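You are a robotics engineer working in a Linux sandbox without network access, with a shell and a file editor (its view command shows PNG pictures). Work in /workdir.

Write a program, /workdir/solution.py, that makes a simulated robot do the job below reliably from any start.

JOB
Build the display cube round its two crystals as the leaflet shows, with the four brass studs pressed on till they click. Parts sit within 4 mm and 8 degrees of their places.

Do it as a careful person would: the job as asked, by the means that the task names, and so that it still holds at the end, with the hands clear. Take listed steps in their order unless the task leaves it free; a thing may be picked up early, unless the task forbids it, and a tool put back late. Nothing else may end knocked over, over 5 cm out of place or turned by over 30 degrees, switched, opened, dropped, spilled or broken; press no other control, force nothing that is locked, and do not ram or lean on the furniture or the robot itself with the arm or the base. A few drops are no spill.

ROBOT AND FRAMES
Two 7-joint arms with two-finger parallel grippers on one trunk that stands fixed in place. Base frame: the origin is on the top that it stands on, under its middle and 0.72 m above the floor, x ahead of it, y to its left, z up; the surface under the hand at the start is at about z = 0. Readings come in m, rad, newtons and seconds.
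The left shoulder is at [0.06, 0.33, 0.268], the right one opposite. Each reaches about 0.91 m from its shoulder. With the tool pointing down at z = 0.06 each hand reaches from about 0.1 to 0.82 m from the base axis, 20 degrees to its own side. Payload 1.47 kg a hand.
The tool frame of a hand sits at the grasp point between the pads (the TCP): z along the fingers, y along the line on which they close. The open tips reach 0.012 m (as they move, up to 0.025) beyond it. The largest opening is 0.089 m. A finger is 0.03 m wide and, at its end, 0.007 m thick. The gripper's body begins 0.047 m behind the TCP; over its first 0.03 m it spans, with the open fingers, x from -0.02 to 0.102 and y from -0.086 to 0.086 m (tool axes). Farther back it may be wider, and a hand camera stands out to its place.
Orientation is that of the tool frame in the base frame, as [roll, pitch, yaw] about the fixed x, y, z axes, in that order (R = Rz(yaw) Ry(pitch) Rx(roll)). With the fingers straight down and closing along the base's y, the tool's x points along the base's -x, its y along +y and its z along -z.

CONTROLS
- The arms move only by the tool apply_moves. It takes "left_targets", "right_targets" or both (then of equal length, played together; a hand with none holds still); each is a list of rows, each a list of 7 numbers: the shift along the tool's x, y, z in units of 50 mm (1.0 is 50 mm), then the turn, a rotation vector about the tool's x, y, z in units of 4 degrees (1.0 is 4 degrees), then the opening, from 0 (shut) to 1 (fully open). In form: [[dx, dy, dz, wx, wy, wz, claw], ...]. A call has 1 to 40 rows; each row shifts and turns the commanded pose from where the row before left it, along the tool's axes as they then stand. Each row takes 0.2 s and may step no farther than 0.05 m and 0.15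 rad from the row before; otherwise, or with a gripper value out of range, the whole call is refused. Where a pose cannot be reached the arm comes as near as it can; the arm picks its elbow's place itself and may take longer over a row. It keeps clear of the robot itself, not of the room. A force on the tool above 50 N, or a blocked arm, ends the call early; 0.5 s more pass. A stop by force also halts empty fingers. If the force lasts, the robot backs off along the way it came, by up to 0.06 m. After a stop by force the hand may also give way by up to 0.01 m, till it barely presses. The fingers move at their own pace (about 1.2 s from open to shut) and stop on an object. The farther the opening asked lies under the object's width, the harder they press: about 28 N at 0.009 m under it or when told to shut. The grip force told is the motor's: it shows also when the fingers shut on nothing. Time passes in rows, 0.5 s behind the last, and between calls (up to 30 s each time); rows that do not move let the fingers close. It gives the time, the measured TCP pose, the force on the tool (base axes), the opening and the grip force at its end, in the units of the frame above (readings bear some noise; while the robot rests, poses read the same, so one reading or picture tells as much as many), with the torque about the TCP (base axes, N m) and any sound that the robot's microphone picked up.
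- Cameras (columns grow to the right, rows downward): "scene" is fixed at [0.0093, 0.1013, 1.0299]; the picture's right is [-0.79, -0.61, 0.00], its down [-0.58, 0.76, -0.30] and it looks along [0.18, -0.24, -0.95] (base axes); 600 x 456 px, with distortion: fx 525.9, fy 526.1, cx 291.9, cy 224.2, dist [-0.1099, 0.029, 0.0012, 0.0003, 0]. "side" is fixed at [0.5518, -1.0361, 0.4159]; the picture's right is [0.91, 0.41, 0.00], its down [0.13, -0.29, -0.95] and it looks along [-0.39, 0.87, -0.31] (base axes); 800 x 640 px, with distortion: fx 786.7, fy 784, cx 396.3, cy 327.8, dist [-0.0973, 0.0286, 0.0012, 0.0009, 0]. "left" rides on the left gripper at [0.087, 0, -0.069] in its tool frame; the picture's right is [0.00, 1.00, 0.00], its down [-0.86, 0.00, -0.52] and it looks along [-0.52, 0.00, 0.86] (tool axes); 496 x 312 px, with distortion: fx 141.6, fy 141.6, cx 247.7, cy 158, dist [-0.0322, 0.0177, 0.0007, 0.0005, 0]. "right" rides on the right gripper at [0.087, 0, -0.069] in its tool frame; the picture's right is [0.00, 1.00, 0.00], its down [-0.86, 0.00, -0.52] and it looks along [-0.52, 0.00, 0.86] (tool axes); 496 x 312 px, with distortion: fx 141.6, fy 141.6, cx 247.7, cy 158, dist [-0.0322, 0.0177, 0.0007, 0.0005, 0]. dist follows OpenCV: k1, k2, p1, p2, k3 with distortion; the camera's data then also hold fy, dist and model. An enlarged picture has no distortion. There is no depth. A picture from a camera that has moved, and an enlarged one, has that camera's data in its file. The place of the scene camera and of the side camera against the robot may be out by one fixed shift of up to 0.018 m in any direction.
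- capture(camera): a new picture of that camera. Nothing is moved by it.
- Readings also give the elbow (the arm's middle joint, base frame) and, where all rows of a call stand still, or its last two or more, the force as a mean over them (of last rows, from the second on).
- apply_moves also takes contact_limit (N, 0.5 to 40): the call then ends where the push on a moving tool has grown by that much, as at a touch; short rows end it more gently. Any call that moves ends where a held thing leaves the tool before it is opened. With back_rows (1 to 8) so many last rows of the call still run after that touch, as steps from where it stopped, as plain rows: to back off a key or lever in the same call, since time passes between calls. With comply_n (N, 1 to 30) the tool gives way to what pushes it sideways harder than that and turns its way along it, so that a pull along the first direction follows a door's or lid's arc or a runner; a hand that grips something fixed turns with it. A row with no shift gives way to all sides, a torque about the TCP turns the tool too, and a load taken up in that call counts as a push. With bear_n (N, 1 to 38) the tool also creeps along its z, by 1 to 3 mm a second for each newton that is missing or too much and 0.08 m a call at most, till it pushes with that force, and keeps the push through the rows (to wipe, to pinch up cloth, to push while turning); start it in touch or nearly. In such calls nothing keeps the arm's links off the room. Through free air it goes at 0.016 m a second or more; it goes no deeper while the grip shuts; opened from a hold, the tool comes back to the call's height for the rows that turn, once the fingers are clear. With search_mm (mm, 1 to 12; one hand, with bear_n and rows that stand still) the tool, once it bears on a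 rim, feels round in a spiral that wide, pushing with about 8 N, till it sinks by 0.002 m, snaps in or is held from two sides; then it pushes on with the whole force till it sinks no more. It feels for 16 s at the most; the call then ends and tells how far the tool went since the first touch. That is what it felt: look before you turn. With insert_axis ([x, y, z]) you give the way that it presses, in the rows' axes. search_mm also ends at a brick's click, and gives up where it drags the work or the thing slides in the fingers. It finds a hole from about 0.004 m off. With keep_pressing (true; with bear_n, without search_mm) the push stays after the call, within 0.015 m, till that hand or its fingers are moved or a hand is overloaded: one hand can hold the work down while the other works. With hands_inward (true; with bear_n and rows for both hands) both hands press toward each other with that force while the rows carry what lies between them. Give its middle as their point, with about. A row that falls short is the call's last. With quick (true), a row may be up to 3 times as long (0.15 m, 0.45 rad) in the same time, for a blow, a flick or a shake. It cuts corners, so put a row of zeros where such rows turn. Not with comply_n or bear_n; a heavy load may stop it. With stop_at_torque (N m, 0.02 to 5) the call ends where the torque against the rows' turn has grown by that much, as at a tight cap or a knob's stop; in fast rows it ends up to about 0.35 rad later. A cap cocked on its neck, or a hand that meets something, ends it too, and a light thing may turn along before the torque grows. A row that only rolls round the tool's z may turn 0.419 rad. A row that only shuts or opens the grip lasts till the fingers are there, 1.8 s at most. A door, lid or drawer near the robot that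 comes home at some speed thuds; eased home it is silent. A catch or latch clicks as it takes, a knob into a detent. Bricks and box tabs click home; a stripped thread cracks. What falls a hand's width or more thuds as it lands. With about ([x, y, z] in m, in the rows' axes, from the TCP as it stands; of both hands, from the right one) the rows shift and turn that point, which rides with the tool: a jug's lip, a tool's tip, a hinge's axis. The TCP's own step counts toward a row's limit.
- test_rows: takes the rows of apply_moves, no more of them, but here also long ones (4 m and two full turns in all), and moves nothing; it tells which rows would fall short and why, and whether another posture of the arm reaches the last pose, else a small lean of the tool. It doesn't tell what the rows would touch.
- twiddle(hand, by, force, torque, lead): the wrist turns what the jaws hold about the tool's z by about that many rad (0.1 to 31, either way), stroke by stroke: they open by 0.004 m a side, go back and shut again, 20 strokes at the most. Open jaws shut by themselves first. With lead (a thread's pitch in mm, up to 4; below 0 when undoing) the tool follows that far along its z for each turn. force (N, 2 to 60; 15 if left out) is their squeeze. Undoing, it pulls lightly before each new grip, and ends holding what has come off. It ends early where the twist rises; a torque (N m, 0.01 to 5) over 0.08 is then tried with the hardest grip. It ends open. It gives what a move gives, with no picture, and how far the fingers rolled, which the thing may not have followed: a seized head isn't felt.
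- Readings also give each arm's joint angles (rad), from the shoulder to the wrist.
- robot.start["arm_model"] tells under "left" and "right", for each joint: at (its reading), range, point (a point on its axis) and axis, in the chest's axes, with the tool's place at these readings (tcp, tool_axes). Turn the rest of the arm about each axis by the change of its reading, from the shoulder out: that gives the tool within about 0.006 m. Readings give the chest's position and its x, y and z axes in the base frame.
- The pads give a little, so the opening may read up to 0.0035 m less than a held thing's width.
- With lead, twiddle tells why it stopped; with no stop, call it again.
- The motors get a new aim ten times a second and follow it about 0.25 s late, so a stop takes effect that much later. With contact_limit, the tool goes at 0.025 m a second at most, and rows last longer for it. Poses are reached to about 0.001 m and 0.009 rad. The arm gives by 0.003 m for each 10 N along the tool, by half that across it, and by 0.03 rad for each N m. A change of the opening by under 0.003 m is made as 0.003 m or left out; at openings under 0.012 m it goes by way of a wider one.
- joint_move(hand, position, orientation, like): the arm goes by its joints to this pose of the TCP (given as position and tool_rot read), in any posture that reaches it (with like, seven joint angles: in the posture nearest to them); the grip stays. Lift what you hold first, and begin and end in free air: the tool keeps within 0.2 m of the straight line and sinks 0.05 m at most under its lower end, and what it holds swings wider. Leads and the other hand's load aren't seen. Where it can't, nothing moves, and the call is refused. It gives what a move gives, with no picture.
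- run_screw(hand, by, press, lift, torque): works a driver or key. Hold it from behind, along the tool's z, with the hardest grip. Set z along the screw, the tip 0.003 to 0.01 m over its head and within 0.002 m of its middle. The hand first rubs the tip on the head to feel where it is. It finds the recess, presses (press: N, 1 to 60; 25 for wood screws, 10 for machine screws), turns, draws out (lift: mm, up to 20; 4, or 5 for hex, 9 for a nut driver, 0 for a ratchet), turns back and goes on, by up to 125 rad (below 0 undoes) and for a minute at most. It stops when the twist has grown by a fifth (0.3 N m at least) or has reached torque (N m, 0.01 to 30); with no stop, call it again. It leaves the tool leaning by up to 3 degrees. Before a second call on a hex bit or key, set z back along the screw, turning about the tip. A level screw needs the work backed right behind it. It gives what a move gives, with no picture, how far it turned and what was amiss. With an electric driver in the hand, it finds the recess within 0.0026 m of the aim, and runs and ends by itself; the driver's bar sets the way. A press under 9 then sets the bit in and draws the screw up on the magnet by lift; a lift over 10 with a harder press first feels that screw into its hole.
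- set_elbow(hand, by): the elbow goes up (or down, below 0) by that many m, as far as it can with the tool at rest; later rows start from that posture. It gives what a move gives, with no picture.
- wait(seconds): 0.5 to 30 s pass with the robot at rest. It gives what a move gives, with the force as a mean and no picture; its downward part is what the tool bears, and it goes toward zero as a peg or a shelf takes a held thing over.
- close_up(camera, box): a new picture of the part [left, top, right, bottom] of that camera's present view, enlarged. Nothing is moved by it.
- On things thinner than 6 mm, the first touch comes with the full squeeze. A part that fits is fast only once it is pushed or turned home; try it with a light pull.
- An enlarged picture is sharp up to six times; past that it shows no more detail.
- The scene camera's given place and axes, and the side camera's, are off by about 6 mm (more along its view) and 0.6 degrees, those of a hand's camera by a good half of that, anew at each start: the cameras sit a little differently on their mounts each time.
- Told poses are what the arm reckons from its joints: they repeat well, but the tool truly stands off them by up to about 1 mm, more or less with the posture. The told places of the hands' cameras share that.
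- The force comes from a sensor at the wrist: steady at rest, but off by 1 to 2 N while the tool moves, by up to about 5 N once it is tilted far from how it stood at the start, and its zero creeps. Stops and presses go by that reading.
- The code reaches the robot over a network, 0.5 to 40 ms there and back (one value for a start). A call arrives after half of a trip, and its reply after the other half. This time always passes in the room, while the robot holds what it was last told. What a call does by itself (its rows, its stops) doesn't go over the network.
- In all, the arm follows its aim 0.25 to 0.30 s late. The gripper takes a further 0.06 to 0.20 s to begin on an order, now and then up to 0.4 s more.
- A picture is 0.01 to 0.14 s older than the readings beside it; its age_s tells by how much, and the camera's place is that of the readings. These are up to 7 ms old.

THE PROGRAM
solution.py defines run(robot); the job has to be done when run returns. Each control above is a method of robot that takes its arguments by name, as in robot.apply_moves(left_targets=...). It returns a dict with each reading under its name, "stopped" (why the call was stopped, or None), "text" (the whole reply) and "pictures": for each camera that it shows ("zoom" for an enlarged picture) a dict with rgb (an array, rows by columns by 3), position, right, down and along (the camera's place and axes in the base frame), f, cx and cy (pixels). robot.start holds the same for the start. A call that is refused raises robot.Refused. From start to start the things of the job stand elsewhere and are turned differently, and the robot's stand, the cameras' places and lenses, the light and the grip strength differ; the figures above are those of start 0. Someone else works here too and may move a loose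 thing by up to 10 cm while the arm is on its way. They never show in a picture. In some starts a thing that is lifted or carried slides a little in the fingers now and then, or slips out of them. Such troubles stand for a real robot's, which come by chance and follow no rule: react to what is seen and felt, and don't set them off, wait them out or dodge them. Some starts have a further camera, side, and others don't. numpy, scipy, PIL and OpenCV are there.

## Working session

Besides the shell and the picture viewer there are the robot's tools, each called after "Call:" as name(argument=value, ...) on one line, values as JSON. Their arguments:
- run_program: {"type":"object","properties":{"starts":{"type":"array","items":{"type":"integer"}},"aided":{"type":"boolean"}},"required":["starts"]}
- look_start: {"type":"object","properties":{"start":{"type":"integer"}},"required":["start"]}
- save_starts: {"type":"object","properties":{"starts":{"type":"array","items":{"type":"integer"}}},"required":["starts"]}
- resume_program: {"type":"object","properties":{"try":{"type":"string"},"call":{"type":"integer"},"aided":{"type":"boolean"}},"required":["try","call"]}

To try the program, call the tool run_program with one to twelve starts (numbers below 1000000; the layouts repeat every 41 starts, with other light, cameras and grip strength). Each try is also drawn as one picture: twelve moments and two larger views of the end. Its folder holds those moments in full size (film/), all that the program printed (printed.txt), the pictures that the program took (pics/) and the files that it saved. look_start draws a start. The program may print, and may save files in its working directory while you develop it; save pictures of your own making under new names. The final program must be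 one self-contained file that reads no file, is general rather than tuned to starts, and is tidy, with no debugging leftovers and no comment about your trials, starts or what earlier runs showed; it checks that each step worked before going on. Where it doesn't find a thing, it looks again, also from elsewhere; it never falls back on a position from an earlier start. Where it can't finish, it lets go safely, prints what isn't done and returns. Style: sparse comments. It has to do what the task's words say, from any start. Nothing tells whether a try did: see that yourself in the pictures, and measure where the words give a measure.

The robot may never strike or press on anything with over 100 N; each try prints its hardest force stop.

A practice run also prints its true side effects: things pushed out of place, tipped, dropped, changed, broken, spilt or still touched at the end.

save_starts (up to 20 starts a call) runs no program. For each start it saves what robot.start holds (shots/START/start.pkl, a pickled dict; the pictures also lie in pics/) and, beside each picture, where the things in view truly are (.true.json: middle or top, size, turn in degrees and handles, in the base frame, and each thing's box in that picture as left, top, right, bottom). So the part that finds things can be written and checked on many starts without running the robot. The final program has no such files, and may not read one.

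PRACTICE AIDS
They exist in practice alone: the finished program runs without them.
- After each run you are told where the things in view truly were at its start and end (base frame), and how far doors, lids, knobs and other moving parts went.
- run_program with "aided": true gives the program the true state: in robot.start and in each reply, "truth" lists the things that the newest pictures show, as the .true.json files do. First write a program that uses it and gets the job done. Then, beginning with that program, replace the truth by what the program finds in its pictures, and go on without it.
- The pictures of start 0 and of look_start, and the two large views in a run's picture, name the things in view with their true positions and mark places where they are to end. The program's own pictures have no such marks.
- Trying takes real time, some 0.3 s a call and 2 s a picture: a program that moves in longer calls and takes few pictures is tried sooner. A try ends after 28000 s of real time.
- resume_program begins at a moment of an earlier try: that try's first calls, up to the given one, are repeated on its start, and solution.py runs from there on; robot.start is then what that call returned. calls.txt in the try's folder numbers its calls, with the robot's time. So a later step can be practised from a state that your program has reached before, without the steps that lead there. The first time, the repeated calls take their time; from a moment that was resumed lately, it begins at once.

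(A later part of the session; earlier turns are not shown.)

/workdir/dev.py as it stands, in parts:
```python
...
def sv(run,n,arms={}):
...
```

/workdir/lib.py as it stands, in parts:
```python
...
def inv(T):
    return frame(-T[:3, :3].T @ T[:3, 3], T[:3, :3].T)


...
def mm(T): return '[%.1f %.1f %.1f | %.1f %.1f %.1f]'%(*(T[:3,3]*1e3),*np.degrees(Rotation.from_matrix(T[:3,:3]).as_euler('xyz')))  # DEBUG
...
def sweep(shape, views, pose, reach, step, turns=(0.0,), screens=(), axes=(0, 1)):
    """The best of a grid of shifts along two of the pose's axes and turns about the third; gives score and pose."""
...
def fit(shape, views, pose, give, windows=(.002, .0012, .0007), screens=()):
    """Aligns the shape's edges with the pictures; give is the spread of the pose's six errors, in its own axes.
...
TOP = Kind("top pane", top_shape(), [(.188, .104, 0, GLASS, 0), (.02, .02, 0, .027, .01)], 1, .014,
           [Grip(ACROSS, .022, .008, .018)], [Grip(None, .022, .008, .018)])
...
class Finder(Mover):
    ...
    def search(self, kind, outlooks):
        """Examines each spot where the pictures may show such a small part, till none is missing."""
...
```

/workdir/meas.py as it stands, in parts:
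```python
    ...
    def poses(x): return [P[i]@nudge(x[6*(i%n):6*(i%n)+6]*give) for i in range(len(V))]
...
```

```bash
cd /workdir && cat src/g_see.py src/h_move.py
```

```text
# ---------------------------------------------------------------- finding things in pictures

CELL = .005
GRID = np.stack(np.meshgrid(np.arange(-.25, 1.0, CELL), np.arange(-1.0, 1.0, CELL), [0.0]), -1)[:, :, 0]
SURFACE = {PLINTH: FLOOR, RACK: RACK_FLOOR, TOP: GLASS}
TABLE = vec(.06, -.15, 4.7)
TINTS = {  # red, blue and brightness against the table's, and their spreads
    PLINTH: ((-.1, .17, -.6), (.07, .08, .45)), RACK: ((.16, -.22, .3), (.07, .11, .45)),
    TOP: ((-.17, .11, .3), (.06, .07, .45)), SHEET: ((-.075, .11, .28), (.04, .05, .3))}


def hidden(eye, points, balls):
    """Which points lie behind any of the balls, seen from eye."""
    rays, centres = (points - eye).astype(np.float32), (balls[:, :3] - eye).astype(np.float32)
    along = unit(rays) @ centres.T
    aside = (centres ** 2).sum(1) - along ** 2
    return ((along > 0) & (along < norm(rays)[:, None] + balls[:, 3]) & (aside < balls[:, 3] ** 2)).any(1)


def in_sight(view, points, balls):
    eye = view.T[:3, 3]
    seen = ~hidden(eye, points, balls)
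    for solid, T in gripper_screens(view):
        seen &= ~solid.hides(put(inv(T), points), put(inv(T), eye))
    return seen


def silhouette(view, solids, pose, margin=0.0):
    mask = np.zeros(view.rgb.shape[:2], np.uint8)
    for solid in solids:
        points = round_about(put(pose, solid.rings.reshape(-1, 3)), margin)
        if (put(inv(view.T), points)[:, 2] > .01).all():
            cv2.fillConvexPoly(mask, cv2.convexHull(view.pixels(points).round().astype(np.int32)), 1)
    return mask > 0


class Look:
    """A picture, where the robot leaves it open, and its colours against the table's."""

    def __init__(self, view, balls, table=None):
        self.view = view
        uv = np.stack(np.meshgrid(*[np.arange(1.5, n, 4) for n in view.size]), -1)
        self.ground = view.on_level(uv, 0.0).reshape(*uv.shape[:2], 3)
        seen = in_sight(view, self.ground.reshape(-1, 3), balls).reshape(uv.shape[:2])
        view.open = self.fine(cv2.erode(seen.astype(np.float32), np.ones((3, 3)))) > .5
        tone = np.dstack([*view.chroma(), np.log(cv2.GaussianBlur(view.layer("bright"), (0, 0), .7) + 14)])
        if table is None:
            samples = self.coarse(tone)[seen & (norm((self.ground[..., :2] - [.22, 0]) / [.24, .6]) < 1)]
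            table = np.median(np.vstack([samples, TABLE]), 0)
            for width in (.07, .05, .04):
                alike = samples[norm(samples[:, :2] - table[:2]) < width]
                table = np.median(alike, 0) if len(alike) > 20 else table
        self.table, self.tone = table, (tone - table).astype(np.float32)

    def fine(self, image):
        return cv2.resize(image.astype(np.float32), self.view.rgb.shape[1::-1])

    def coarse(self, image):
        return cv2.resize(image.astype(np.float32), self.ground.shape[1::-1], interpolation=cv2.INTER_AREA)

    def likeness(self, centre, spread):
        return np.exp(-.25 * (((self.tone - centre) / spread) ** 2).sum(-1) ** 1.5).astype(np.float32)

    def from_above(self, image, z):
        uv = self.view.pixels(GRID + z * UP).astype(np.float32)
        return cv2.remap(image * self.view.open, uv[..., 0], uv[..., 1], cv2.INTER_LINEAR)

    def blobs(self, bare, z=0.0):
        """Patches of a bare surface at height z that differ in colour from what is round them: kind, pixels, middle."""
        tone, share, table = self.coarse(self.tone), self.coarse(bare), np.median(self.tone[bare], 0) if z else 0
        for spread in (3, 1.5, 1):
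            weight = share * np.exp(-norm((tone - table) / vec(.04, .05, .25) / spread) ** 2 / 2) + 1e-6
            table = cv2.GaussianBlur(tone * weight[..., None], (0, 0), 5) / cv2.GaussianBlur(weight, (0, 0), 5)[..., None]
        red, blue, bright = np.moveaxis(cv2.GaussianBlur(self.tone - self.fine(table), (0, 0), 1), -1, 0)
        tints = {TALL: (blue > .3) & (red > .08), STUD: red - blue > .22,
                 CLIP: (blue - red > .11 - np.maximum(bright - .2, 0) / 3) & (np.abs(blue + red - .1) < .16) & (bright > -.35)}
        for kind, tint in tints.items():
            tint = cv2.morphologyEx((tint & bare).astype(np.uint8), cv2.MORPH_CLOSE, np.ones((3, 3)))
            _, labels, stats, middles = cv2.connectedComponentsWithStats(tint)
            depths = put(inv(self.view.T), self.view.on_level(middles, z + .012))[:, 2]
            areas = stats[:, cv2.CC_STAT_AREA] * (depths / self.view.f[0]) ** 2
            for k in np.flatnonzero((areas[1:] > 6e-5) & (areas[1:] < 3e-3)) + 1:
                yield SQUAT if kind is STUD and areas[k] > 6.5e-4 else kind, labels == k, middles[k]


def patches(kind):
    """Level oblongs (z, size x, size y, middle y, weight) that show the kind's colour, or the table round it."""
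    if kind is SHEET:
        found = [(0, .42, .04, -.12, -1.5)]
        for z in (.02, .06, .11, .18):
            y = put(LEAFLET, [0, z / LEAFLET[2, 1], 0])[1]
            found += [(z, .42, .025, y, 2), (z, .5, .025, y, -1)]
        return found
    x, y, *_ = kind.body[0]
    return [(SURFACE[kind], *patch) for patch in ((x, y, 0, 2), (x + .05, y + .05, 0, -1))]


def scan(kind, looks, allowed, count=4):
    """The poses on the table at which the pictures show most of the kind's colour and least round it."""
    shapes = patches(kind)
    evidence = [look.likeness(*TINTS[kind]) - look.likeness(0, (.045, .055, .5)) for look in looks]
    maps = {}
    for z in {s[0] for s in shapes}:
        seen = sum(look.from_above(np.ones_like(e), z) for look, e in zip(looks, evidence))
        maps[z] = sum(look.from_above(e, z) for look, e in zip(looks, evidence)) / np.maximum(seen, 1)
    reach = int((kind.radius + .05) / CELL)
    cells = np.stack(np.meshgrid(*[np.arange(-reach, reach + 1) * CELL] * 2), -1)
    yaws = np.radians(np.arange(-165, -14, 5) if kind is SHEET else np.arange(0, 180, 5))
    scores = []
    for yaw in yaws:
        local = cells @ rz(yaw)[:2, :2]
        kernels = {z: sum(w * (np.abs(local - [0, y]) < vec(sx, sy) / 2).all(-1)
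                          for level, sx, sy, y, w in shapes if level == z).astype(np.float32) for z in maps}
        scores.append(sum(cv2.filter2D(maps[z], -1, k, borderType=cv2.BORDER_CONSTANT) for z, k in kernels.items())
                      / sum(np.abs(k).sum() for k in kernels.values()))
    best, turn = np.where(allowed, np.max(scores, 0), -1), np.argmax(scores, 0)
    found = []
    for _ in range(count):
        k = np.unravel_index(best.argmax(), best.shape)
        found.append((best[k], flat(*GRID[k][:2], yaws[turn[k]])))
        best[norm(GRID - GRID[k]) < .05] = -1
    return found


Sighting = namedtuple("Sighting", "merit kind pose")


def align(kind, views, pose, reach, step, turns=None, screens=()):
    """Seeks a part near pose by its edges; turns are in degrees, and all round if left out."""
    if turns is None:
        turns = [0] if kind.round else np.arange(0, 360, min(80 * step / kind.radius, 15))
    score, pose = sweep(kind.shape, views, pose, reach, step, np.radians(turns), screens)
    give = (2 * step, 2 * step, 1e-5, 1e-5, 1e-5, 1e-5 if kind.round else .06)
    windows = (.001 + 1.2 * step, .0008 + .7 * step, .001 + .5 * step)
    pose, quality = fit(kind.shape, views, pose, give, windows, screens)
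    return Sighting(score * quality, kind, pose)


def align_in_each(kind, views, pose, turns, screens):
    """As align, for close views that may be a little at odds with each other."""
    pose = align(kind, views, pose, .015, min(.001 + .03 * kind.radius, .002), turns, screens).pose
    found = []
    for ends, turns in [(0, (-12, 0, 12)), (np.pi, (-12, 0, 12))] if kind.lean and not kind.round else [(0, [0])]:
        each = [align(kind, [view], pose @ flat(0, 0, ends), .003, .001, turns, screens) for view in views]
        found.append(Sighting(np.mean([s.merit for s in each]), kind, between(each[0].pose, each[-1].pose, .5)))
    return max(found, key=lambda s: s.merit)


def seek_plinth(view, pose):
    """The plinth's pose as told by a camera whose mount may be well off, in depth too; and the fit's quality."""
    best = pose, 0.0
    for rise in (0, .005, -.005, .01, -.01, .015, -.015):
        _, start = sweep(PLINTH.shape, [view], moved(pose, rise * UP), .024, .003, np.radians([-4, 0, 4]))
        found = fit(PLINTH.shape, [view], start, (.01, .01, .006, .01, .01, .05), (.006, .004, .003, .002, .001))
        best = max(best, found, key=lambda f: f[1])
        if best[1] > .85:
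            break
    return best


def slide_between(shape, pose, before, after):
    """How far a held part has sunk between two pictures from the hand, and how alike they then are."""
    fingers = silhouette(before, [solid for solid, _ in gripper_screens(before)[1:]], before.tool, .0008)
    v, u = 2 * np.array(np.nonzero((silhouette(before, shape.solids, pose, .0008) & ~fingers)[::2, ::2]))
    if len(v) < 50:
        return 0.0, 0.0
    eye, rays = before.T[:3, 3], before.rays(np.c_[u, v])
    depth = np.min([solid.depths(put(inv(pose), eye), rays @ pose[:3, :3]) for solid in shape.solids], 0)
    hit = depth < 1
    u, v, points = u[hit], v[hit], eye + rays[hit] * depth[hit, None]
    old, new = (np.sqrt(norm(view.slopes("any", 1.5)[1])) for view in (before, after))
    slides, alike = np.arange(-.004, .0201, .00025), []
    for slide in slides:
        x, y = before.pixels(points - slide * UP).round().clip(0, before.size - 1).astype(int).T
        alike.append(np.corrcoef(old[v, u], new[y, x])[0, 1])
    best = np.argmax(np.nan_to_num(alike) - 5 * np.abs(slides))
    return slides[best], alike[best]


# ---------------------------------------------------------------- moving about

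class Mover(Bench):
    def space(self, arm, margin):
        load = None
        if arm.load:
            load = arm.load.part.kind.balls()
            load[:, :3] = put(arm.load.pose, load[:, :3])
        return Space(arm, self.obstacles(arm.load and arm.load.part), load=load, margin=margin)

    def confirm_hold(self, arm):
        if arm.load and not arm.holding():
            part, arm.load = arm.load.part, None
            part.pose = flat(*arm.T[:2, 3])
            log("  DROPPED", part.kind.name, mm(arm.T), arm.reply["stopped"])  # DEBUG
            raise Lost(part)

    def travel(self, arm, posture):
        """Takes the arm, with what it holds, to this posture by a clear route."""
        for _ in range(4):
            path = (self.space(arm, .012).route(arm.q, posture, self.rng)
                    or self.space(arm, .006).route(arm.q, posture, self.rng))
            if path is None:
                break
            mishap(self, arm, path)  # DEBUG
            there = arm.swing(path, self.space(arm, .006))
            self.confirm_hold(arm)
            if there:
                return
        arm.shunned.append(posture)
        raise NoWay(f"the {arm.name} arm finds no way")

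    def rise(self, arm):
        """Takes the hand straight up from among the things, as far as that is clear."""
        for height in (.2, .16, .12):
            goal = moved(arm.T, (height - arm.T[2, 3]) * UP)
            if height > arm.T[2, 3] + .01 and self.space(arm, 0).slide(arm.q, goal) is not None:
                arm.glide(goal)
                return

    def make_room(self, arm):
        rest = self.resting(arm.other)
        if np.abs(arm.other.q - rest).max() > .2:
            if Space(arm.other, []).room(rest)[0] < .01:
                self.travel(arm, self.resting(arm))
            self.travel(arm.other, rest)

    def send(self, arm, posture, gap=MAX_GAP):
        """Takes an empty hand to a posture; first its fingers are set, where nothing is in their way."""
        self.make_room(arm)
        swept = np.vstack([hand_balls(g) for g in np.linspace(arm.gap, gap, 7)])
        if Space.apart(put(arm.T, swept[None, :, :3]), swept[:, 3], self.obstacles())[0] < .004:
            self.rise(arm)
        if abs(gap - arm.claw * MAX_GAP) > .0005:
            arm.grip(gap)
        self.travel(arm, posture)

    def stations(self, arm):
        """Postures from which the camera sees the plinth from all round, from near and far."""
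        space = Space(arm, self.obstacles(), MAX_GAP, margin=.012, other=self.resting(arm.other))
        near, over, far = (0, vec(.05, 0, .085)), (.6, vec(0, 0, .15)), (.3, vec(-.05, 0, .29))
        chosen = []
        for k, first in enumerate((near, over, far, near, over, near, far, over)):
            goals = [frame(self.the(PLINTH).at + (RIM + rise) * UP - R @ back, R)
                     for tilt, back in (first, near, over) for rise in (0, .04)
                     for R in [down(k * np.pi / 4 + d, tilt) for d in (0, .3, -.3)]]
            found = space.postures(goals, chosen[-1] if chosen else arm.q)
            chosen += [min(found, key=lambda f: f[2] + .1 * f[0])[1]] if found else []
        return chosen

    def calibrate(self, arm):
        """Finds how the hand's camera sits on its mount, by looking at the plinth from several sides."""
        plinth = self.the(PLINTH)
        stations = self.stations(arm)
        if len(stations) < 4:
            return
        sights, known, height = [], plinth.pose, 0.0
        for k, posture in enumerate(sorted(stations, key=lambda q: q[6])):
            self.send(arm, posture)
            view = arm.zoom(round_about(plinth.corners(), .012))
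            pose, quality = seek_plinth(view, moved(plinth.pose, height * UP))
            snap("cal", view, (PLINTH.shape, pose))  # DEBUG
            log("cal", arm.name, mm(pose), round(quality, 2))  # DEBUG
            if quality > .7:
                sights.append((view, match(PLINTH.shape, view, pose, .001)))
                plinth.pose, height = flat(*pose[:2, 3], yaw_of(pose)), pose[2, 3]
            elif k > len(sights) or len(stations) == 4:
                raise Lost(plinth)
        spread = vec(.004, .004, .006, .008, .008, .008, .01, .01, .001, .002, .002, .05)

        def errors(x):
            pose, mount = plinth.pose @ nudge(x[6:] * spread[6:]), nudge(x[:6] * spread[:6])
            return np.concatenate([.3 * x] + [.3 * misfit(v, pose, m, v.told @ mount) for v, m in sights])

        best = least_squares(errors, np.zeros(12), loss="soft_l1", f_scale=.5)
        log("mount", best.x * spread * 1e3, np.median(np.abs(best.fun)) / .3, np.percentile(np.abs(best.fun), 90) / .3)  # DEBUG
        if np.percentile(np.abs(best.fun), 85) > .3 * 1.6:
            raise Lost(plinth)
        arm.mount = best.x[:6] * spread[:6]
        seen = plinth.pose @ nudge(best.x[6:] * spread[6:])
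        shift = seen[:3, 3] - known[:3, 3]
        if not self.builders or norm(shift) > .005:
            shift[:2] = 0
        arm.bias = arm.bias + shift
        arm.T, arm.aim = moved(arm.T, -shift), moved(arm.aim, -shift)
        plinth.pose = flat(*(seen[:3, 3] - shift)[:2], yaw_of(seen))
        log("bias", arm.bias * 1e3, mm(plinth.pose))  # DEBUG
        self.builders.append(arm)
```

```bash
cd /workdir && cat src/hh_find.py; cat build.sh dev.py lg.sh ev.sh ed.py
```

```text
# ---------------------------------------------------------------- looking round

BIG, PANES, SMALL = (PLINTH, RACK, TOP), (MIRROR, SIDE), (TALL, SQUAT, STUD, CLIP)
KIT = BIG + PANES + SMALL


class Finder(Mover):
    tours = -1

    def look(self, view, table=None):
        return Look(view, self.blinds(view), table)

    def first_look(self):
        """Finds the leaflet, which marks out the work place."""
        looks = [self.look(View(self.robot.start["pictures"][a.name], a)) for a in self.arms]
        looks.append(self.look(View(self.robot.start["pictures"]["scene"])))
        ahead = norm((GRID[..., :2] - [.3, 0]) / [.4, .8]) < 1
        plinth = scan(PLINTH, looks, ahead, 1)[0][1]
        found = [sweep(SHEET.shape, [look.view for look in looks], pose, (.1, .03), .01, np.radians(range(-8, 9, 2)))
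                 for _, pose in scan(SHEET, looks, ahead & (norm(GRID - plinth[:3, 3]) < .6), 3)]
        self.parts.append(Part(SHEET, max(found, key=lambda f: f[0])[1]))

    def in_view(self, view, cells, posture=None):
        """Which of these places on the table the camera shows well."""
        eye = view.T[:3, 3]
        seen = view.inside(view.pixels(cells), 8) & (norm(cells - eye) < 1.6 * eye[2])
        seen &= in_sight(view, cells, self.blinds(view, posture) + [0, 0, 0, .012])
        for part in self.parts:
            if part.kind.height > .06 and not self.holder(part):
                seen &= ~part.kind.shape.bulk.hides(put(inv(part.pose), cells), put(inv(part.pose), eye))
        return seen

    def next_outlook(self, cells, wanted, used):
        """The arm and posture whose camera shows most of what is wanted, from a place not used yet."""
        sheet, best = self.the(SHEET).pose @ flat(*vec(.045, .04) * [0, 1, -1][self.tours % 3]), (0.0, None, None)
        for arm in self.arms:
            spots = [put(sheet, [x, y, .38]) for x in np.arange(-.3, .5, .13) for y in (-.24, -.36, -.48, -.6)]
            spots = [p for p in spots if .18 < norm(p[:2] - arm.kin.shoulder[:2]) < .56
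                     and all(norm(p - eye) > .05 for eye in used)]
            turns = [down(yaw_of(sheet) + k * np.pi / 2, .8) for k in range(4)]
            goals = [frame(p - R @ arm.eye[:3, 3], R) for p in spots for R in turns]
            tried = set()
            for i, q, cost in self.space(arm, .02).postures(goals, arm.q):
                if i not in tried:
                    tried.add(i)
                    gain = wanted @ self.in_view(arm.camera_at(goals[i]), cells, q) / (1.5 + cost)
                    best = max(best, (gain, arm, q), key=lambda b: b[0])
        return best[1:]

    def look_round(self, near=None):
        """Pictures of the work place from one outlook after another: the whole view and its enlarged parts."""
        x, y = np.meshgrid(np.arange(-.42, .56, .025), np.arange(-.68, -.04, .025))
        cells = put(self.the(SHEET).pose, np.c_[x.ravel(), y.ravel(), np.full(x.size, .005)])
        cells = cells[np.min([distance(b, cells) for b in self.stand + self.the(SHEET).blocks()], 0) > 0]
        wanted, used = np.where(cells[:, 0] > -.02, 1.0, .2), []
        if near is not None:
            wanted *= np.where(norm(cells[:, :2] - near[:2]) < .14, 1, .03)
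        for arm in self.arms:
            self.rise(arm)
        self.tours += 1
        for _ in range(9):
            arm, posture = self.next_outlook(cells, wanted, used)
            if arm is None:
                return
            used.append(put(arm.kin.fk(posture), arm.eye[:3, 3]))
            try:
                self.travel(arm, posture)
            except NoWay:
                continue
            whole = self.look(arm.view())
            seen = self.in_view(whole.view, cells)
            uv, size, tiles = whole.view.pixels(cells), whole.view.size * .36, []
            least = .02 * (wanted @ seen)
            for corner in np.stack(np.meshgrid(*[[0, .32, .64]] * 2), -1).reshape(-1, 2) * whole.view.size:
                inside = seen & ((uv > corner + 2) & (uv < corner + size - 2)).all(1)
                if wanted @ inside > least:
                    tiles.append(self.look(arm.view([*map(float, corner), *map(float, corner + size)]), whole.table))
            around = whole.view.pixels(round_about(np.vstack([cells, cells + .03 * UP]), .015))
            wanted[seen] *= np.where(whole.view.inside(around).reshape(8, -1).all(0), .15, .7)[seen]
            log("outlook", arm.name, mm(whole.view.T), len(tiles), (wanted > .5).sum(), arm.reply["time"])  # DEBUG
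            yield whole, tiles

    def work_zone(self, points):
        x, y, _ = np.moveaxis(put(inv(self.the(SHEET).pose), points), -1, 0)
        return (x > -.5) & (x < .58) & (y > -.75) & (y < .06) & (points[..., 0] > -.09)

    def spot_big(self, kind, whole, tiles):
        views = [tile.view for tile in tiles]
        turns = [a + b for a in (-6, -3, 0, 3, 6) for b in range(0, 360, {PLINTH: 180, RACK: 90, TOP: 360}[kind])]
        last = [(.5, p.pose) for p in self.lost if p.kind is kind]
        for score, pose in scan(kind, [whole], self.work_zone(GRID), 2) + last:
            if score > .25:
                seen = align(kind, views, pose, .036, .004, turns)
                yield seen._replace(merit=seen.merit * np.sqrt(score))

    def spot_panes(self, rack, tiles):
        """The panes that stand in the slots of a rack at this pose."""
        for kind, slot in zip((MIRROR, SIDE, SIDE), SLOTS):
            seen = align(kind, [tile.view for tile in tiles], rack @ slot, .01, .002, (-2, 0, 2))
            if seen.merit > .2:
                yield seen._replace(pose=rack @ slot)

    def spot_small(self, tile):
        view = tile.view
        bare = view.open & (tile.fine(self.work_zone(tile.ground)) > .5)
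        for part in self.parts:
            if part.placed or part.kind.base not in SMALL:
                bare &= ~silhouette(view, part.kind.shape.bodies, part.pose, .003)
        for kind, blob, middle in tile.blobs(bare):
            at = view.on_level(middle, .55 * kind.height)[0]
            seen = align(kind, [view], flat(*at[:2]), .008, .001, [0] if kind.round else range(0, 180, 10))
            shape = silhouette(view, kind.shape.solids, seen.pose)
            if shape.any() and bare[shape].mean() > .75 and blob[shape].mean() > .22:
                yield seen._replace(merit=seen.merit * shape[blob].mean() ** 2)

    def spot_fallen(self, kind, tile):
        """Where this kind may lie, any way up: on the table or on one of the big parts."""
        view = tile.view
        for under in [None] + [p for p in self.parts if p.kind in BIG and not self.holder(p)]:
            if under is None:
                z, bare = 0.0, tile.fine(self.work_zone(tile.ground)) > .5
                covers = [(p.kind.shape.bodies, p.pose) for p in self.parts]
            else:
                z = under.at[2] + SURFACE[under.kind]
                bare = silhouette(view, [brick(*under.kind.body[0][:2], 0, .015)], moved(under.pose, SURFACE[under.kind] * UP))
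                covers = [([s for s in p.kind.shape.solids if s.rings[..., 2].max() > SURFACE.get(p.kind, 0)], p.pose)
                          for p in self.parts]
            for solids, pose in covers:
                bare &= ~silhouette(view, solids, pose, .002)
            bare &= view.open
            for tint, blob, middle in tile.blobs(bare, z) if bare.sum() > 400 else ():
                if tint is kind or {tint, kind} == {STUD, SQUAT}:
                    for form in kind.forms:
                        at = view.on_level(middle, z + form.height / 2)[0]
                        seen = align(form, [view], flat(*at[:2], 0, z), .008, .002)
                        shape = silhouette(view, form.shape.solids, seen.pose)
                        yield seen._replace(merit=seen.merit * shape[blob].mean() * min(4 * blob[shape].mean(), 1))

    def screens(self, without=None):
        return [(s, p.pose) for p in self.parts if p.placed and p is not without for s in p.kind.shape.solids] + [
            (s, a.T @ a.load.pose) for a in self.arms if a.load and a.load.part is not without
            for s in a.load.part.kind.shape.solids]

    def close_views(self, kind, pose):
        """Enlarged pictures, from two sides, of where such a part may be."""
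        points = round_about(put(pose, kind.shape.corners), .025)
        at, back = points.mean(0), .075 + max(kind.radius, kind.height / 2)
        goals = [frame(at - R @ vec(0, 0, back + rise), R) for rise in (0, .05, .11, .17)
                 for tilt in (.1, .45, -.2) for R in [down(yaw, tilt) for yaw in self.yaws(None)]]
        views, screens = [], self.screens()
        for arm in sorted(self.builders, key=lambda a: norm(a.T[:3, 3] - at)):
            eyes = np.array([put(goal, arm.eye[:3, 3]) for goal in goals])
            usable = np.array([not any(s.hides(put(inv(T), [at]), put(inv(T), eye)) for s, T in screens) for eye in eyes])
            space = Space(arm, self.obstacles(), MAX_GAP, margin=.012, other=self.resting(arm.other))
            while len(views) < 2:
                for view in views:
                    usable &= norm(unit(eyes - at) - unit(view.T[:3, 3] - at)) > .55
                found = [(cost + .012 * i, q) for i, q, cost in space.postures(goals, arm.q) if usable[i]]
                if not found:
                    break
                self.send(arm, min(found, key=lambda f: f[0])[1])
                views.append(arm.zoom(points))
        return views

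    def examine(self, kind, pose):
        """Looks closely for a part that rests near pose, any way up; tells whether it is there."""
        views, screens = self.close_views(kind, pose), self.screens()
        if not views:
            return False
        if kind is TOP:
            found = [align(TOP, views, moved(pose, rise * UP), .03, .003, range(-20, 21, 2), screens) for rise in (0, .007, .014)]
            start = max(found, key=lambda s: s.merit).pose
            pose, quality = fit(TOP.shape, views, start, (.004, .004, .004, .08, .08, .04), (.006, .004, .002, .001), screens)
            found = [Sighting(quality - .2, TOP, pose)]
        else:
            found = [align_in_each(form, views, pose, None if kind in SMALL else [0], screens) for form in kind.forms]
        merit, form, pose = max(found, key=lambda s: s.merit * (1 if s.kind.lean else .75))
        log("  examine", kind.name, [(round(np.degrees(s.kind.lean)), round(float(s.merit), 2)) for s in found], mm(pose), terr(form, pose))  # DEBUG
        [snap("examine " + kind.name, view, (form.shape, pose)) for view in views]  # DEBUG
        there = merit > .3 and all(norm(pose[:3, 3] - p.at) > .012 for p in self.every(kind))
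        self.parts += [Part(form, pose)] * int(there)
        return there

    def search(self, kind, outlooks):
        """Examines each spot where the pictures may show such a small part, till none is missing."""
        tried = [p.at for p in self.parts if p.kind.base in SMALL]
        for _, tiles in outlooks:
            keep("look_%d" % max(a.reply["time"] for a in self.arms), [_, *tiles])  # DEBUG
            for merit, form, pose in sorted((s for t in tiles for s in self.spot_fallen(kind, t)), key=lambda s: -s.merit):
                if merit > .2 and all(norm(pose[:3, 3] - at) > .016 for at in tried):
                    log("  guess", round(merit, 2), round(np.degrees(form.lean)), mm(pose), terr(form, pose))  # DEBUG
                    tried.append(pose[:3, 3])
                    if self.examine(kind, pose) and not self.missing([kind]):
                        return

    def missing(self, kinds):
        return [kind for kind in kinds if len(self.every(kind)) < kind.count]

    def adopt(self, sightings, least):
        """Takes the best sightings for parts, as long as they are short of the kit and stand free."""
        for merit, kind, pose in sorted(sightings, key=lambda s: -s.merit):
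            log("   seen", kind.name, round(merit, 2), mm(pose)) if merit > .12 and self.lost and kind is self.lost[0].kind else 0  # DEBUG
            rivals = [p for p in self.parts if (p.kind.base in SMALL) == (kind in SMALL)]
            gaps = [.04 if kind not in SMALL else .028 if p.kind is kind else .018 for p in rivals]
            free = all(norm(pose[:3, 3] - p.at) > gap for p, gap in zip(rivals, gaps))
            if merit > least and free and self.missing([kind]):
                self.parts.append(Part(kind, pose))

    def renew_rack(self, outlooks):
        """Finds the rack together with the panes that are still in it."""
        out = sum(p.placed or self.holder(p) is not None for p in self.parts if p.kind in PANES)
        found = []
        for whole, tiles in outlooks:
            for rack in self.spot_big(RACK, whole, tiles):
                panes = list(self.spot_panes(rack.pose, tiles))
                found += [(rack.merit + sum(p.merit for p in panes), [rack, *panes])] * (len(panes) + out == len(SLOTS))
        if found:
            self.parts = [p for p in self.parts if p.placed or self.holder(p) or p.kind not in (RACK, *PANES)]
            self.parts += [Part(s.kind, s.pose) for s in max(found, key=lambda f: f[0])[1]]

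    def recognise(self, outlooks, fresh):
        """Adds the missing parts that these pictures show."""
        self.adopt([s for kind in self.missing((PLINTH, TOP)) for o in fresh for s in self.spot_big(kind, *o)], .18)
        if self.missing(PANES):
            self.renew_rack(fresh)
        if self.missing(SMALL) and not self.missing(BIG):
            self.adopt([s for _, tiles in outlooks for tile in tiles for s in self.spot_small(tile)], .28)

    def survey(self, kinds, tour, outlooks):
        """Goes on with the tour, keeping its pictures, till all parts of these kinds are found; tells whether they are."""
        while self.missing(kinds) and (outlook := next(tour, None)):
            outlooks.append(outlook)
            keep("look_%d" % self.arms[0].other.reply["time"] + "_%d" % self.arms[0].reply["time"], [outlook[0], *outlook[1]]) if self.lost or len(outlooks) > 4 else 0  # DEBUG
            self.recognise(outlooks, [outlook])
        return not self.missing(kinds)

    def review(self, outlooks):
        """Goes through the pictures again, now that the cameras' mounts are known."""
        sheet, known = self.the(SHEET), self.parts
        views = [tile.view for _, tiles in outlooks for tile in tiles]
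        pose, quality = fit(SHEET.shape, views, sheet.pose, (.01, .01, 1e-5, 1e-5, 1e-5, .02), (.015, .01, .006))
        log("leaflet", mm(sheet.pose), mm(pose), quality)  # DEBUG
        sheet.pose = pose if quality > .5 else sheet.pose
        self.parts = [sheet, self.the(PLINTH)]
        self.recognise(outlooks, outlooks)
        if self.missing(BIG + PANES):
            self.parts = [p for p in known if p.kind not in SMALL]
            self.recognise(outlooks, [])

    def look_for(self, kind, near=None):
        for near in (near, near, None):
            if kind in SMALL:
                self.search(kind, self.look_round(near))
            else:
                self.survey([kind], self.look_round(near), [])
            if not self.missing([kind]):
                return
        raise Trouble(f"can't find the {kind.name}")

    def find_again(self, hints):
        """Finds the first of the lost parts, trying these poses before looking round."""
        part, kind = self.lost[0], self.lost[0].kind.base
        self.parts = [p for p in self.parts if p is not part]
        for arm in self.arms:
            self.rise(arm)
        if not any(self.examine(kind, pose) for pose in hints):
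            self.look_for(kind, part.at)
        if kind is PLINTH:
            found = self.the(PLINTH)
            self.parts[self.parts.index(found)] = part
            self.shift(part, found.pose)
        del self.lost[0]

    def prepare(self):
        self.first_look()
        for _ in range(4):
            self.parts, self.builders = [self.the(SHEET)], []
            tour, outlooks = self.look_round(), []
            if not self.survey(BIG + PANES, tour, outlooks):
                continue
            log("surveyed", *[p.kind.name[:2] + terr(p.kind, p.pose)[:-3] for p in self.parts])  # DEBUG
            try:
                for arm in self.arms:
                    self.calibrate(arm)
            except (Lost, NoWay) as trouble:
                log("LOST", trouble)  # DEBUG
                continue
            self.review(outlooks)
            self.survey(SMALL, tour, outlooks)
            for kind in self.missing(SMALL):
                self.search(kind, outlooks)
            log("reviewed", *[p.kind.name[:2] + terr(p.kind, p.pose)[:-3] for p in self.parts])  # DEBUG
            return
        raise Trouble("the plinth, the rack and the panes can't all be made out")
#!/bin/bash
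cd /workdir; cat src/a_kin.py src/dbg.py $(LC_ALL=C ls src/[b-k]*_*.py) "$@" > solution.py; cp solution.py lib.py
import pickle, numpy as np, json, cv2, glob
def start(s): return pickle.load(open(f'/workdir/shots/{s}/start.pkl','rb'))
def truth(s):
    th={}
    for f in glob.glob(f'/workdir/shots/{s}/pics/*.true.json'):
        for t in json.load(open(f))['things']:
            th[(t['name'],tuple(t['centre']))]=t
    return list(th.values())
def proj(c,P):
    d=np.asarray(P,float)-c['position']; z=d@c['along']; x=d@c['right']/z; y=d@c['down']/z
    if 'dist' in c:
        k=c['dist']; r2=x*x+y*y; g=1+k[0]*r2+k[1]*r2*r2
        x,y=x*g+2*k[2]*x*y+k[3]*(r2+2*x*x), y*g+k[2]*(r2+2*y*y)+2*k[3]*x*y
    return np.stack([np.where(z>0,c['f']*x+c['cx'],-99), c.get('fy',c['f'])*y+c['cy']],-1)
def load(f):
    c={k:(np.array(v) if isinstance(v,list) else v) for k,v in json.load(open(f[:-4]+'.json')).items()}
    c['rgb']=cv2.imread(f)[...,::-1].copy(); return c
class FA:
    def __init__(s): s.mount=np.zeros(6); s.T=None; s.gap=None
def lv(f,arm=None,gap=None):
    import lib
    v=lib.View(load(f),arm)
    if gap is not None:
        v.gap=gap; v.tool=v.told@lib.inv(lib.frame((.087,0,-.069),lib.vec([0,1,0],[-.8563,0,-.5165],[-.5165,0,.8563]).T))
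    return v
def draw(shape,v,pose,scale=1,screens=()):
    import lib
    im=cv2.resize(v.rgb[...,::-1],None,fx=scale,fy=scale,interpolation=cv2.INTER_CUBIC).copy()
    k,uv,n=shape.shown(v,pose,screens)
    for p in uv: cv2.circle(im,tuple(int(x) for x in ((p+.5)*scale-.5)*16),12,(0,0,255),-1,cv2.LINE_AA,4)
    return im
def sv(run,n,arms={}):
    import lib
    d=pickle.load(open(glob.glob(f'/workdir/runs/{run:03d}*/s{n:03d}.pkl' if isinstance(run,int) else f'/workdir/runs/{run}/s{n:03d}.pkl')[0],'rb'))
    v=lib.View.__new__(lib.View); v.__dict__.update(d); v.cache={}; v.arm=None; v.open=d.get('open',np.ones(v.rgb.shape[:2],bool))
    if d['hand']:
        v.arm=arms.get(d['hand']) or FA()
        if d['hand'] not in arms: v.arm.mount=d['mount']
    return v
#!/bin/bash
sed -E 's/: the force on the tool changed.*//; s/stopped in row ([0-9]+) \((left|right) hand\)/stop\1/; s/-0\.0\b/0/g; s/\b0\.0\b/0/g; s/ +/ /g; s/\[ /[/g' /workdir/runs/$1/log.txt | cut -c1-${W:-170}
#!/bin/bash
# events of a run
W=${W:-150} /workdir/lg.sh $1 | grep -E "INJECT|DROPPED|LOST|TROUBLE|TRUTH|examine|shove|stood|MISSED|felt|^pick.*(relay|[1-9][0-9]+ (left|right))|guess" | awk '{if ($0!=p) print; p=$0}'
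def sub(f,a,b,c=1):
    f='/workdir/src/'+{'A':'c_arm','B':'b_plan','K':'a_kin','V':'d_view','P':'e_parts','W':'f_world','S':'g_see','M':'h_move','F':'hh_find','J':'i_job','D':'dbg'}[f]+'.py'
    s=open(f).read(); assert s.count(a)>=1,(f,a); assert c==0 or s.count(a)==c,(f,a,s.count(a)); open(f,'w').write(s.replace(a,b))
K,B,A,V,P,W,S,M,F,J,D='KBAVPWSMFJD'
```

```bash
cd /workdir && W=150 ./lg.sh 033_start139 | awk '/pick top/{f=1} f{print} /pick stud/{if(f) exit}' | grep -v bear | head -70; ls runs/033_start139 | grep -i top | head -50
```

```text
pick top pane 0 left 0 0.022 0.016 [] 518.9
 sight top pane [493.8 -197.5 0 | 0 0 174.6] off [0.5 -1.7 0 | 0 0 0.5] 0.56 0.61 
 gap 0.022 [0.8 -0.3 0. ] [0.4 0.3 0.1 | 0 0.2 0.2] None
 grip [-0.2 0.3 0 | 0 0 0] 0.55 
 lifted 0.022 [0.6 -0.1 -1.4] None
 measure plinth [-0.2 0 0 | 0 0 0] 0.8 
 load -1.2 0.65 0.022 
 load -1.2 0.69 0.022 
 measure clip [-77.9 -31.7 118.0 | 0.3 0.2 -179.6] 0.73 
 measure clip [-78.5 33.0 118.0 | 0 0.3 -178.8] 0.9 
 measure clip [78.6 32.9 118.0 | 0.2 0.4 -0.1] 0.86 
 measure clip [78.1 -31.7 118.0 | 0.2 0 179.7] 0.7 
 at [-0.5 0 14.9 | -0.2 0 -0.2] [0.6 -0.2 -1.4] 0.022
 load -1.2 0.71 0.022 
 at [-0.5 0 14.9 | -0.2 0 -0.2] [0.6 -0.2 -1.4] 0.022
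 MISSED
 load -1.2 0.69 0.022 
 load -1.2 0.69 0.022 
 measure clip [-77.9 -31.4 118.0 | 0.3 0.2 -179.6] 0.72 
 measure clip [-78.4 33.3 118.0 | 0 0.3 -178.7] 0.87 
 measure clip [78.6 33.3 118.0 | 0.2 0.4 -0.1] 0.84 
 measure clip [78.1 -31.5 118.0 | 0.2 0 179.3] 0.71 
 at [0.3 -0.2 14.3 | 0.1 -0.2 0.4] [0.7 -0.2 -1.4] 0.022
 load -1.2 0.71 0.022 
 at [0.3 -0.2 14.3 | 0.1 -0.2 0.4] [0.7 -0.2 -1.4] 0.022
 MISSED
 load -1.2 0.69 0.022 
 load -1.2 0.69 0.022 
 measure clip [-77.9 -32.0 118.0 | 0.3 0.2 -179.4] 0.65 
 measure clip [-78.4 32.7 118.0 | 0 0.3 -178.8] 0.86 
 measure clip [78.5 31.7 118.0 | 0.2 0.4 -0.2] 0.82 
 measure clip [77.9 -33.0 118.0 | 0.2 0 179.3] 0.65 
 at [-0.1 -1.1 14.5 | 0 0.2 -0.2] [0.8 -0.3 -0.3] 0.022
 load -1.2 0.7 0.022 
 at [-0.1 -1.1 14.5 | 0 0.2 -0.2] [0.8 -0.3 -0.3] 0.022
 MISSED
 load -1.2 0.69 0.022 
 load -1.2 0.69 0.022 
 measure clip [-78.1 -31.7 118.0 | 0.3 0.2 -179.5] 0.62 
 measure clip [-78.6 33.4 118.0 | 0 0.3 -178.8] 0.85 
 measure clip [78.3 31.9 118.0 | 0.2 0.4 -0.2] 0.87 
 measure clip [77.7 -32.7 118.0 | 0.2 0 179.2] 0.65 
 at [0 1.1 14.5 | 0 0.2 -0.1] [0.5 -0.3 0.6] 0.022
 load -1.2 0.7 0.022 
 at [0 1.1 14.5 | 0 0.2 -0.1] [0.5 -0.3 0.6] 0.022
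 MISSED
 load -1.2 0.7 0.022 
 load -1.2 0.69 0.022 
 measure clip [-78.0 -31.9 118.0 | 0.3 0.2 -179.5] 0.68 
 measure clip [-78.5 33.2 118.0 | 0 0.3 -178.8] 0.9 
 measure clip [78.8 32.1 118.0 | 0.2 0.4 -0.3] 0.85 
 measure clip [78.2 -32.8 118.0 | 0.2 0 179.1] 0.72 
 at [-1.0 0 14.9 | 0.1 0.1 0.3] [0.7 -0.3 -1.2] 0.022
 load -1.2 0.71 0.022 
 at [-1.0 0 14.9 | 0.1 0.1 0.3] [0.7 -0.3 -1.2] 0.022
 MISSED
 load -1.2 0.7 0.022 
 load -1.2 0.69 0.022 
 measure clip [-77.6 -31.7 118.0 | 0.3 0.2 -179.4] 0.74 
 measure clip [-78.1 32.9 118.0 | 0 0.3 -178.8] 0.83 
 measure clip [78.6 31.9 118.0 | 0.2 0.4 -0.4] 0.85 
 measure clip [78.0 -32.8 118.0 | 0.2 0 179.1] 0.7 
 at [0.7 -0.1 15.2 | 0.1 -0.2 -0.3] [0.5 -0.3 0.3] 0.022
 load -1.2 0.7 0.022 
 at [0.7 -0.1 15.2 | 0.1 -0.2 -0.3] [0.5 -0.3 0.3] 0.022
 MISSED
 load -1.2 0.69 0.022 
 load -1.2 0.68 0.022 
 measure clip [-77.8 -31.8 118.0 | 0.3 0.2 -179.3] 0.74 
 measure clip [-78.4 32.9 118.0 | 0 0.3 -178.8] 0.89 
s087_sight_top_pane.jpg
s088_grip_top_pane.jpg
s090_load_top_pane.jpg
s091_load_top_pane.jpg
s096_load_top_pane.jpg
s097_load_top_pane.jpg
s098_load_top_pane.jpg
s103_load_top_pane.jpg
s104_load_top_pane.jpg
s105_load_top_pane.jpg
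s110_load_top_pane.jpg
s111_load_top_pane.jpg
s112_load_top_pane.jpg
s117_load_top_pane.jpg
s118_load_top_pane.jpg
s119_load_top_pane.jpg
s124_load_top_pane.jpg
s125_load_top_pane.jpg
s126_load_top_pane.jpg
s131_load_top_pane.jpg
s132_load_top_pane.jpg
s133_load_top_pane.jpg
s138_load_top_pane.jpg
s139_load_top_pane.jpg
s140_load_top_pane.jpg
s145_load_top_pane.jpg
s146_load_top_pane.jpg
s147_load_top_pane.jpg
s152_load_top_pane.jpg
s153_load_top_pane.jpg
s154_load_top_pane.jpg
s159_load_top_pane.jpg
s160_load_top_pane.jpg
s161_sight_top_pane.jpg
s162_sight_top_pane.jpg
s163_grip_top_pane.jpg
s165_load_top_pane.jpg
s166_load_top_pane.jpg
s171_measure_top_pane.jpg
```

```bash
cd /workdir && W=150 ./lg.sh 033_start144 | awk '/pick top/{f=1} f{print} /pick stud/{if(f) exit}' | grep -v bear | head -30; ls runs/033_start144 | grep -i top | head -20
```

```text
pick top pane 0 right -0.2 0.022 0.016 [] 625.9
 sight top pane [376.4 -339.2 0 | 0 0 89.9] off [3.0 -2.0 0 | 0 0 -0.1] 0.65 0.6 
 gap 0.0221 [0.9 0.3 -0.2] [-0.4 -0.1 0.2 | 0 -0.2 0.3] None
 grip [-0.2 -0.2 0 | 0 0 0] 0.53 
 lifted 0.0221 [1. 0.3 -1.8] None
 measure plinth [-0.3 -0.1 0 | 0 0 0] 0.78 
 load 4.5 0.76 0.0221 
 load 4.5 0.78 0.0221 
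 measure clip [-77.1 -32.5 118.0 | 0.2 0 179.6] 0.63 
 measure clip [-77.8 31.6 118.0 | 0.2 0.2 -0.7] 0.63 
 measure clip [78.6 -31.9 118.0 | -0.3 -0.1 -179.3] 0.75 
 measure clip [78.8 31.6 118.0 | 0 0 0.7] 0.65 
 at [-0.4 -0.2 14.1 | -0.1 0.1 0.1] [0.6 0.4 -0.6] 0.0221
 load 4.5 0.8 0.0221 
 at [-0.4 -0.2 14.1 | -0.1 0.1 0.1] [0.6 0.4 -0.6] 0.0221
 MISSED
 load 4.5 0.79 0.0221 
 load 4.5 0.78 0.0221 
 measure clip [-77.5 -32.4 118.0 | 0.2 0 179.8] 0.69 
 measure clip [-78.1 31.8 118.0 | 0.2 0.2 -0.7] 0.68 
 measure clip [78.7 -31.8 118.0 | -0.3 -0.1 -179.4] 0.75 
 measure clip [79.3 31.5 118.0 | 0 0 0.7] 0.66 
 at [0.2 0 14.2 | -0.1 0.1 0.1] [0.4 0.5 -0.9] 0.0221
 load 4.5 0.8 0.0221 
 at [0.2 0 14.2 | -0.1 0.1 0.1] [0.4 0.5 -0.9] 0.0221
 MISSED
 load 4.5 0.77 0.0221 
 load 4.5 0.78 0.0221 
 measure clip [-77.5 -32.3 118.0 | 0.2 0 179.8] 0.7 
 measure clip [-78.2 31.7 118.0 | 0.2 0.2 -0.5] 0.68 
s105_sight_top_pane.jpg
s106_grip_top_pane.jpg
s108_load_top_pane.jpg
s109_load_top_pane.jpg
s114_load_top_pane.jpg
s115_load_top_pane.jpg
s116_load_top_pane.jpg
s121_load_top_pane.jpg
s122_load_top_pane.jpg
s123_load_top_pane.jpg
s128_load_top_pane.jpg
s129_load_top_pane.jpg
s130_load_top_pane.jpg
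s135_load_top_pane.jpg
s136_load_top_pane.jpg
s137_load_top_pane.jpg
s142_load_top_pane.jpg
s143_load_top_pane.jpg
s144_load_top_pane.jpg
s149_load_top_pane.jpg
```

```bash
cd /workdir && cat mos.py; python3 - <<'E'
import cv2,numpy as np
fs=['runs/033_start139/s088_grip_top_pane.jpg','runs/033_start139/s090_load_top_pane.jpg','runs/033_start144/s106_grip_top_pane.jpg','runs/033_start144/s108_load_top_pane.jpg']
ims=[cv2.resize(cv2.imread(f),(700,440)) for f in fs]
print(cv2.imread(fs[0]).shape)
cv2.imwrite('/tmp/m.png',np.vstack([np.hstack(ims[:2]),np.hstack(ims[2:])]))
E
```

```text
import cv2,glob,numpy as np,sys
def mos(files,cols,out='/tmp/m.png',w=None):
    ims=[cv2.imread(f) if isinstance(f,str) else f for f in files]
    if w: ims=[cv2.resize(i,(w,int(i.shape[0]*w/i.shape[1])),interpolation=cv2.INTER_AREA) for i in ims]
    H=max(i.shape[0] for i in ims);W=max(i.shape[1] for i in ims)
    rows=(len(ims)+cols-1)//cols
    M=np.zeros((rows*H,cols*W,3),np.uint8)
    for k,i in enumerate(ims):
        M[k//cols*H:k//cols*H+i.shape[0],k%cols*W:k%cols*W+i.shape[1]]=i
    cv2.imwrite(out,M)
if __name__=='__main__':
    mos(sys.argv[3:],int(sys.argv[1]),w=int(sys.argv[2]) or None)
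(312, 496, 3)
```

View /tmp/m.png

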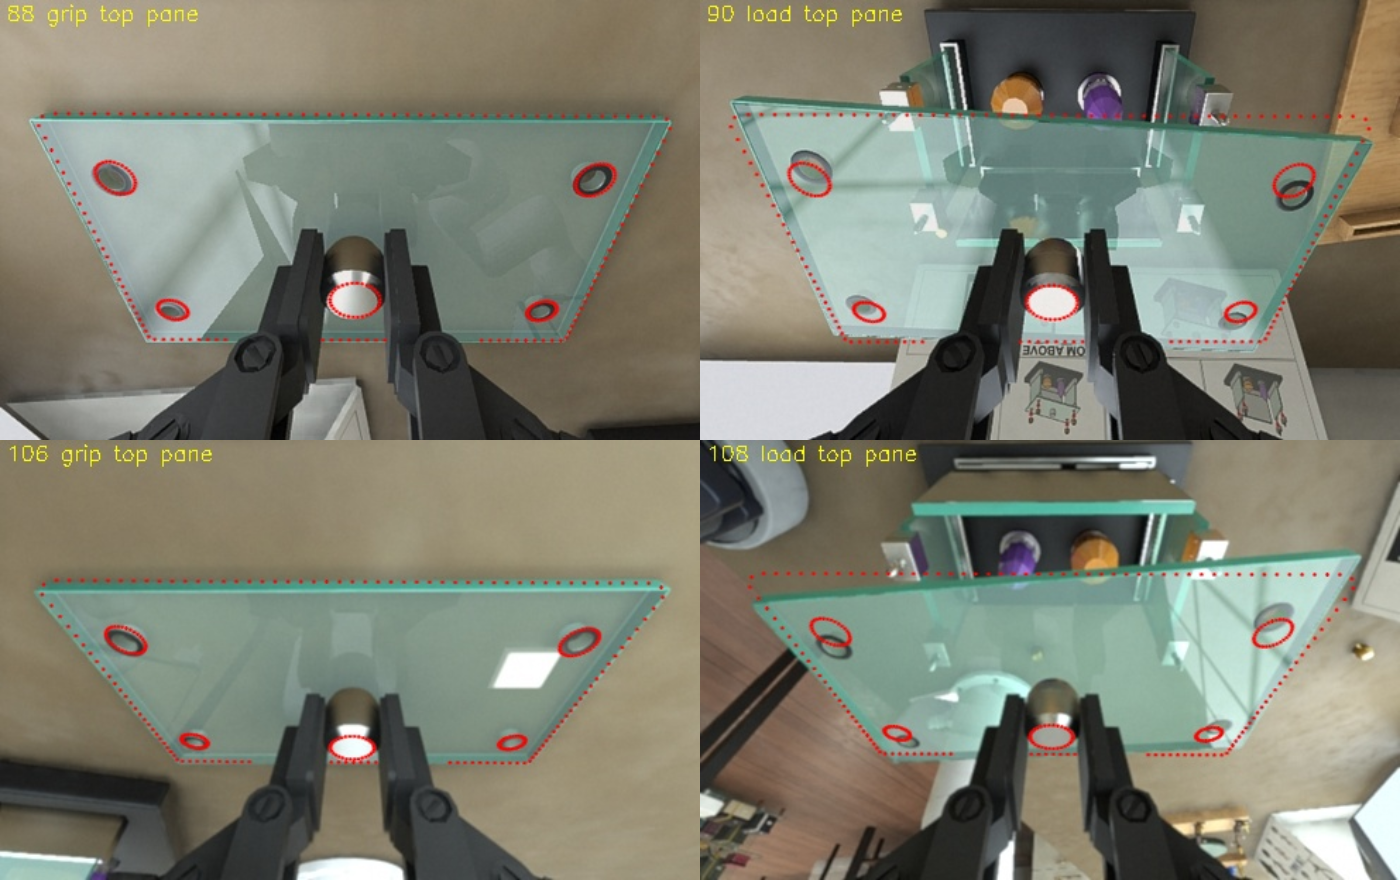

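```bash
cd /workdir && cat > tt.py <<'E'
import glob,re,sys,time
from lib import *
from dev import sv
for d in sorted(glob.glob('runs/03[1-3]_*')):
    fs=sorted(glob.glob(d+'/s*_load_top_pane.jpg'))
    for f in fs[:2]:
        n=int(re.search(r's(\d+)_',f.split('/')[-1]).group(1))
        v=sv(d.split('/')[1],n); pose=v.poses[0]
        t=time.time()
        sc,st=sweep(TOP.shape,[v],pose,0,.001,np.radians(np.arange(-20,20.1,.5)))
        p,q=fit(TOP.shape,[v],st,(.0005,.0005,.001,.01,.01,.02))
        p0,q0=fit(TOP.shape,[v],pose,(1e-5,)*6)
        print(d[5:],n,round(sc,2),mm(inv(pose)@st)[-6:],mm(inv(pose)@p),round(q,2),round(q0,2),round(time.time()-t,2))
E
PYTHONPATH=. python3 tt.py
```

```text
Traceback (most recent call last):
  File "/workdir/tt.py", line 2, in <module>
    from lib import *
  File "/workdir/lib.py", line 6, in <module>
    import cv2
ModuleNotFoundError: No module named 'cv2'
```

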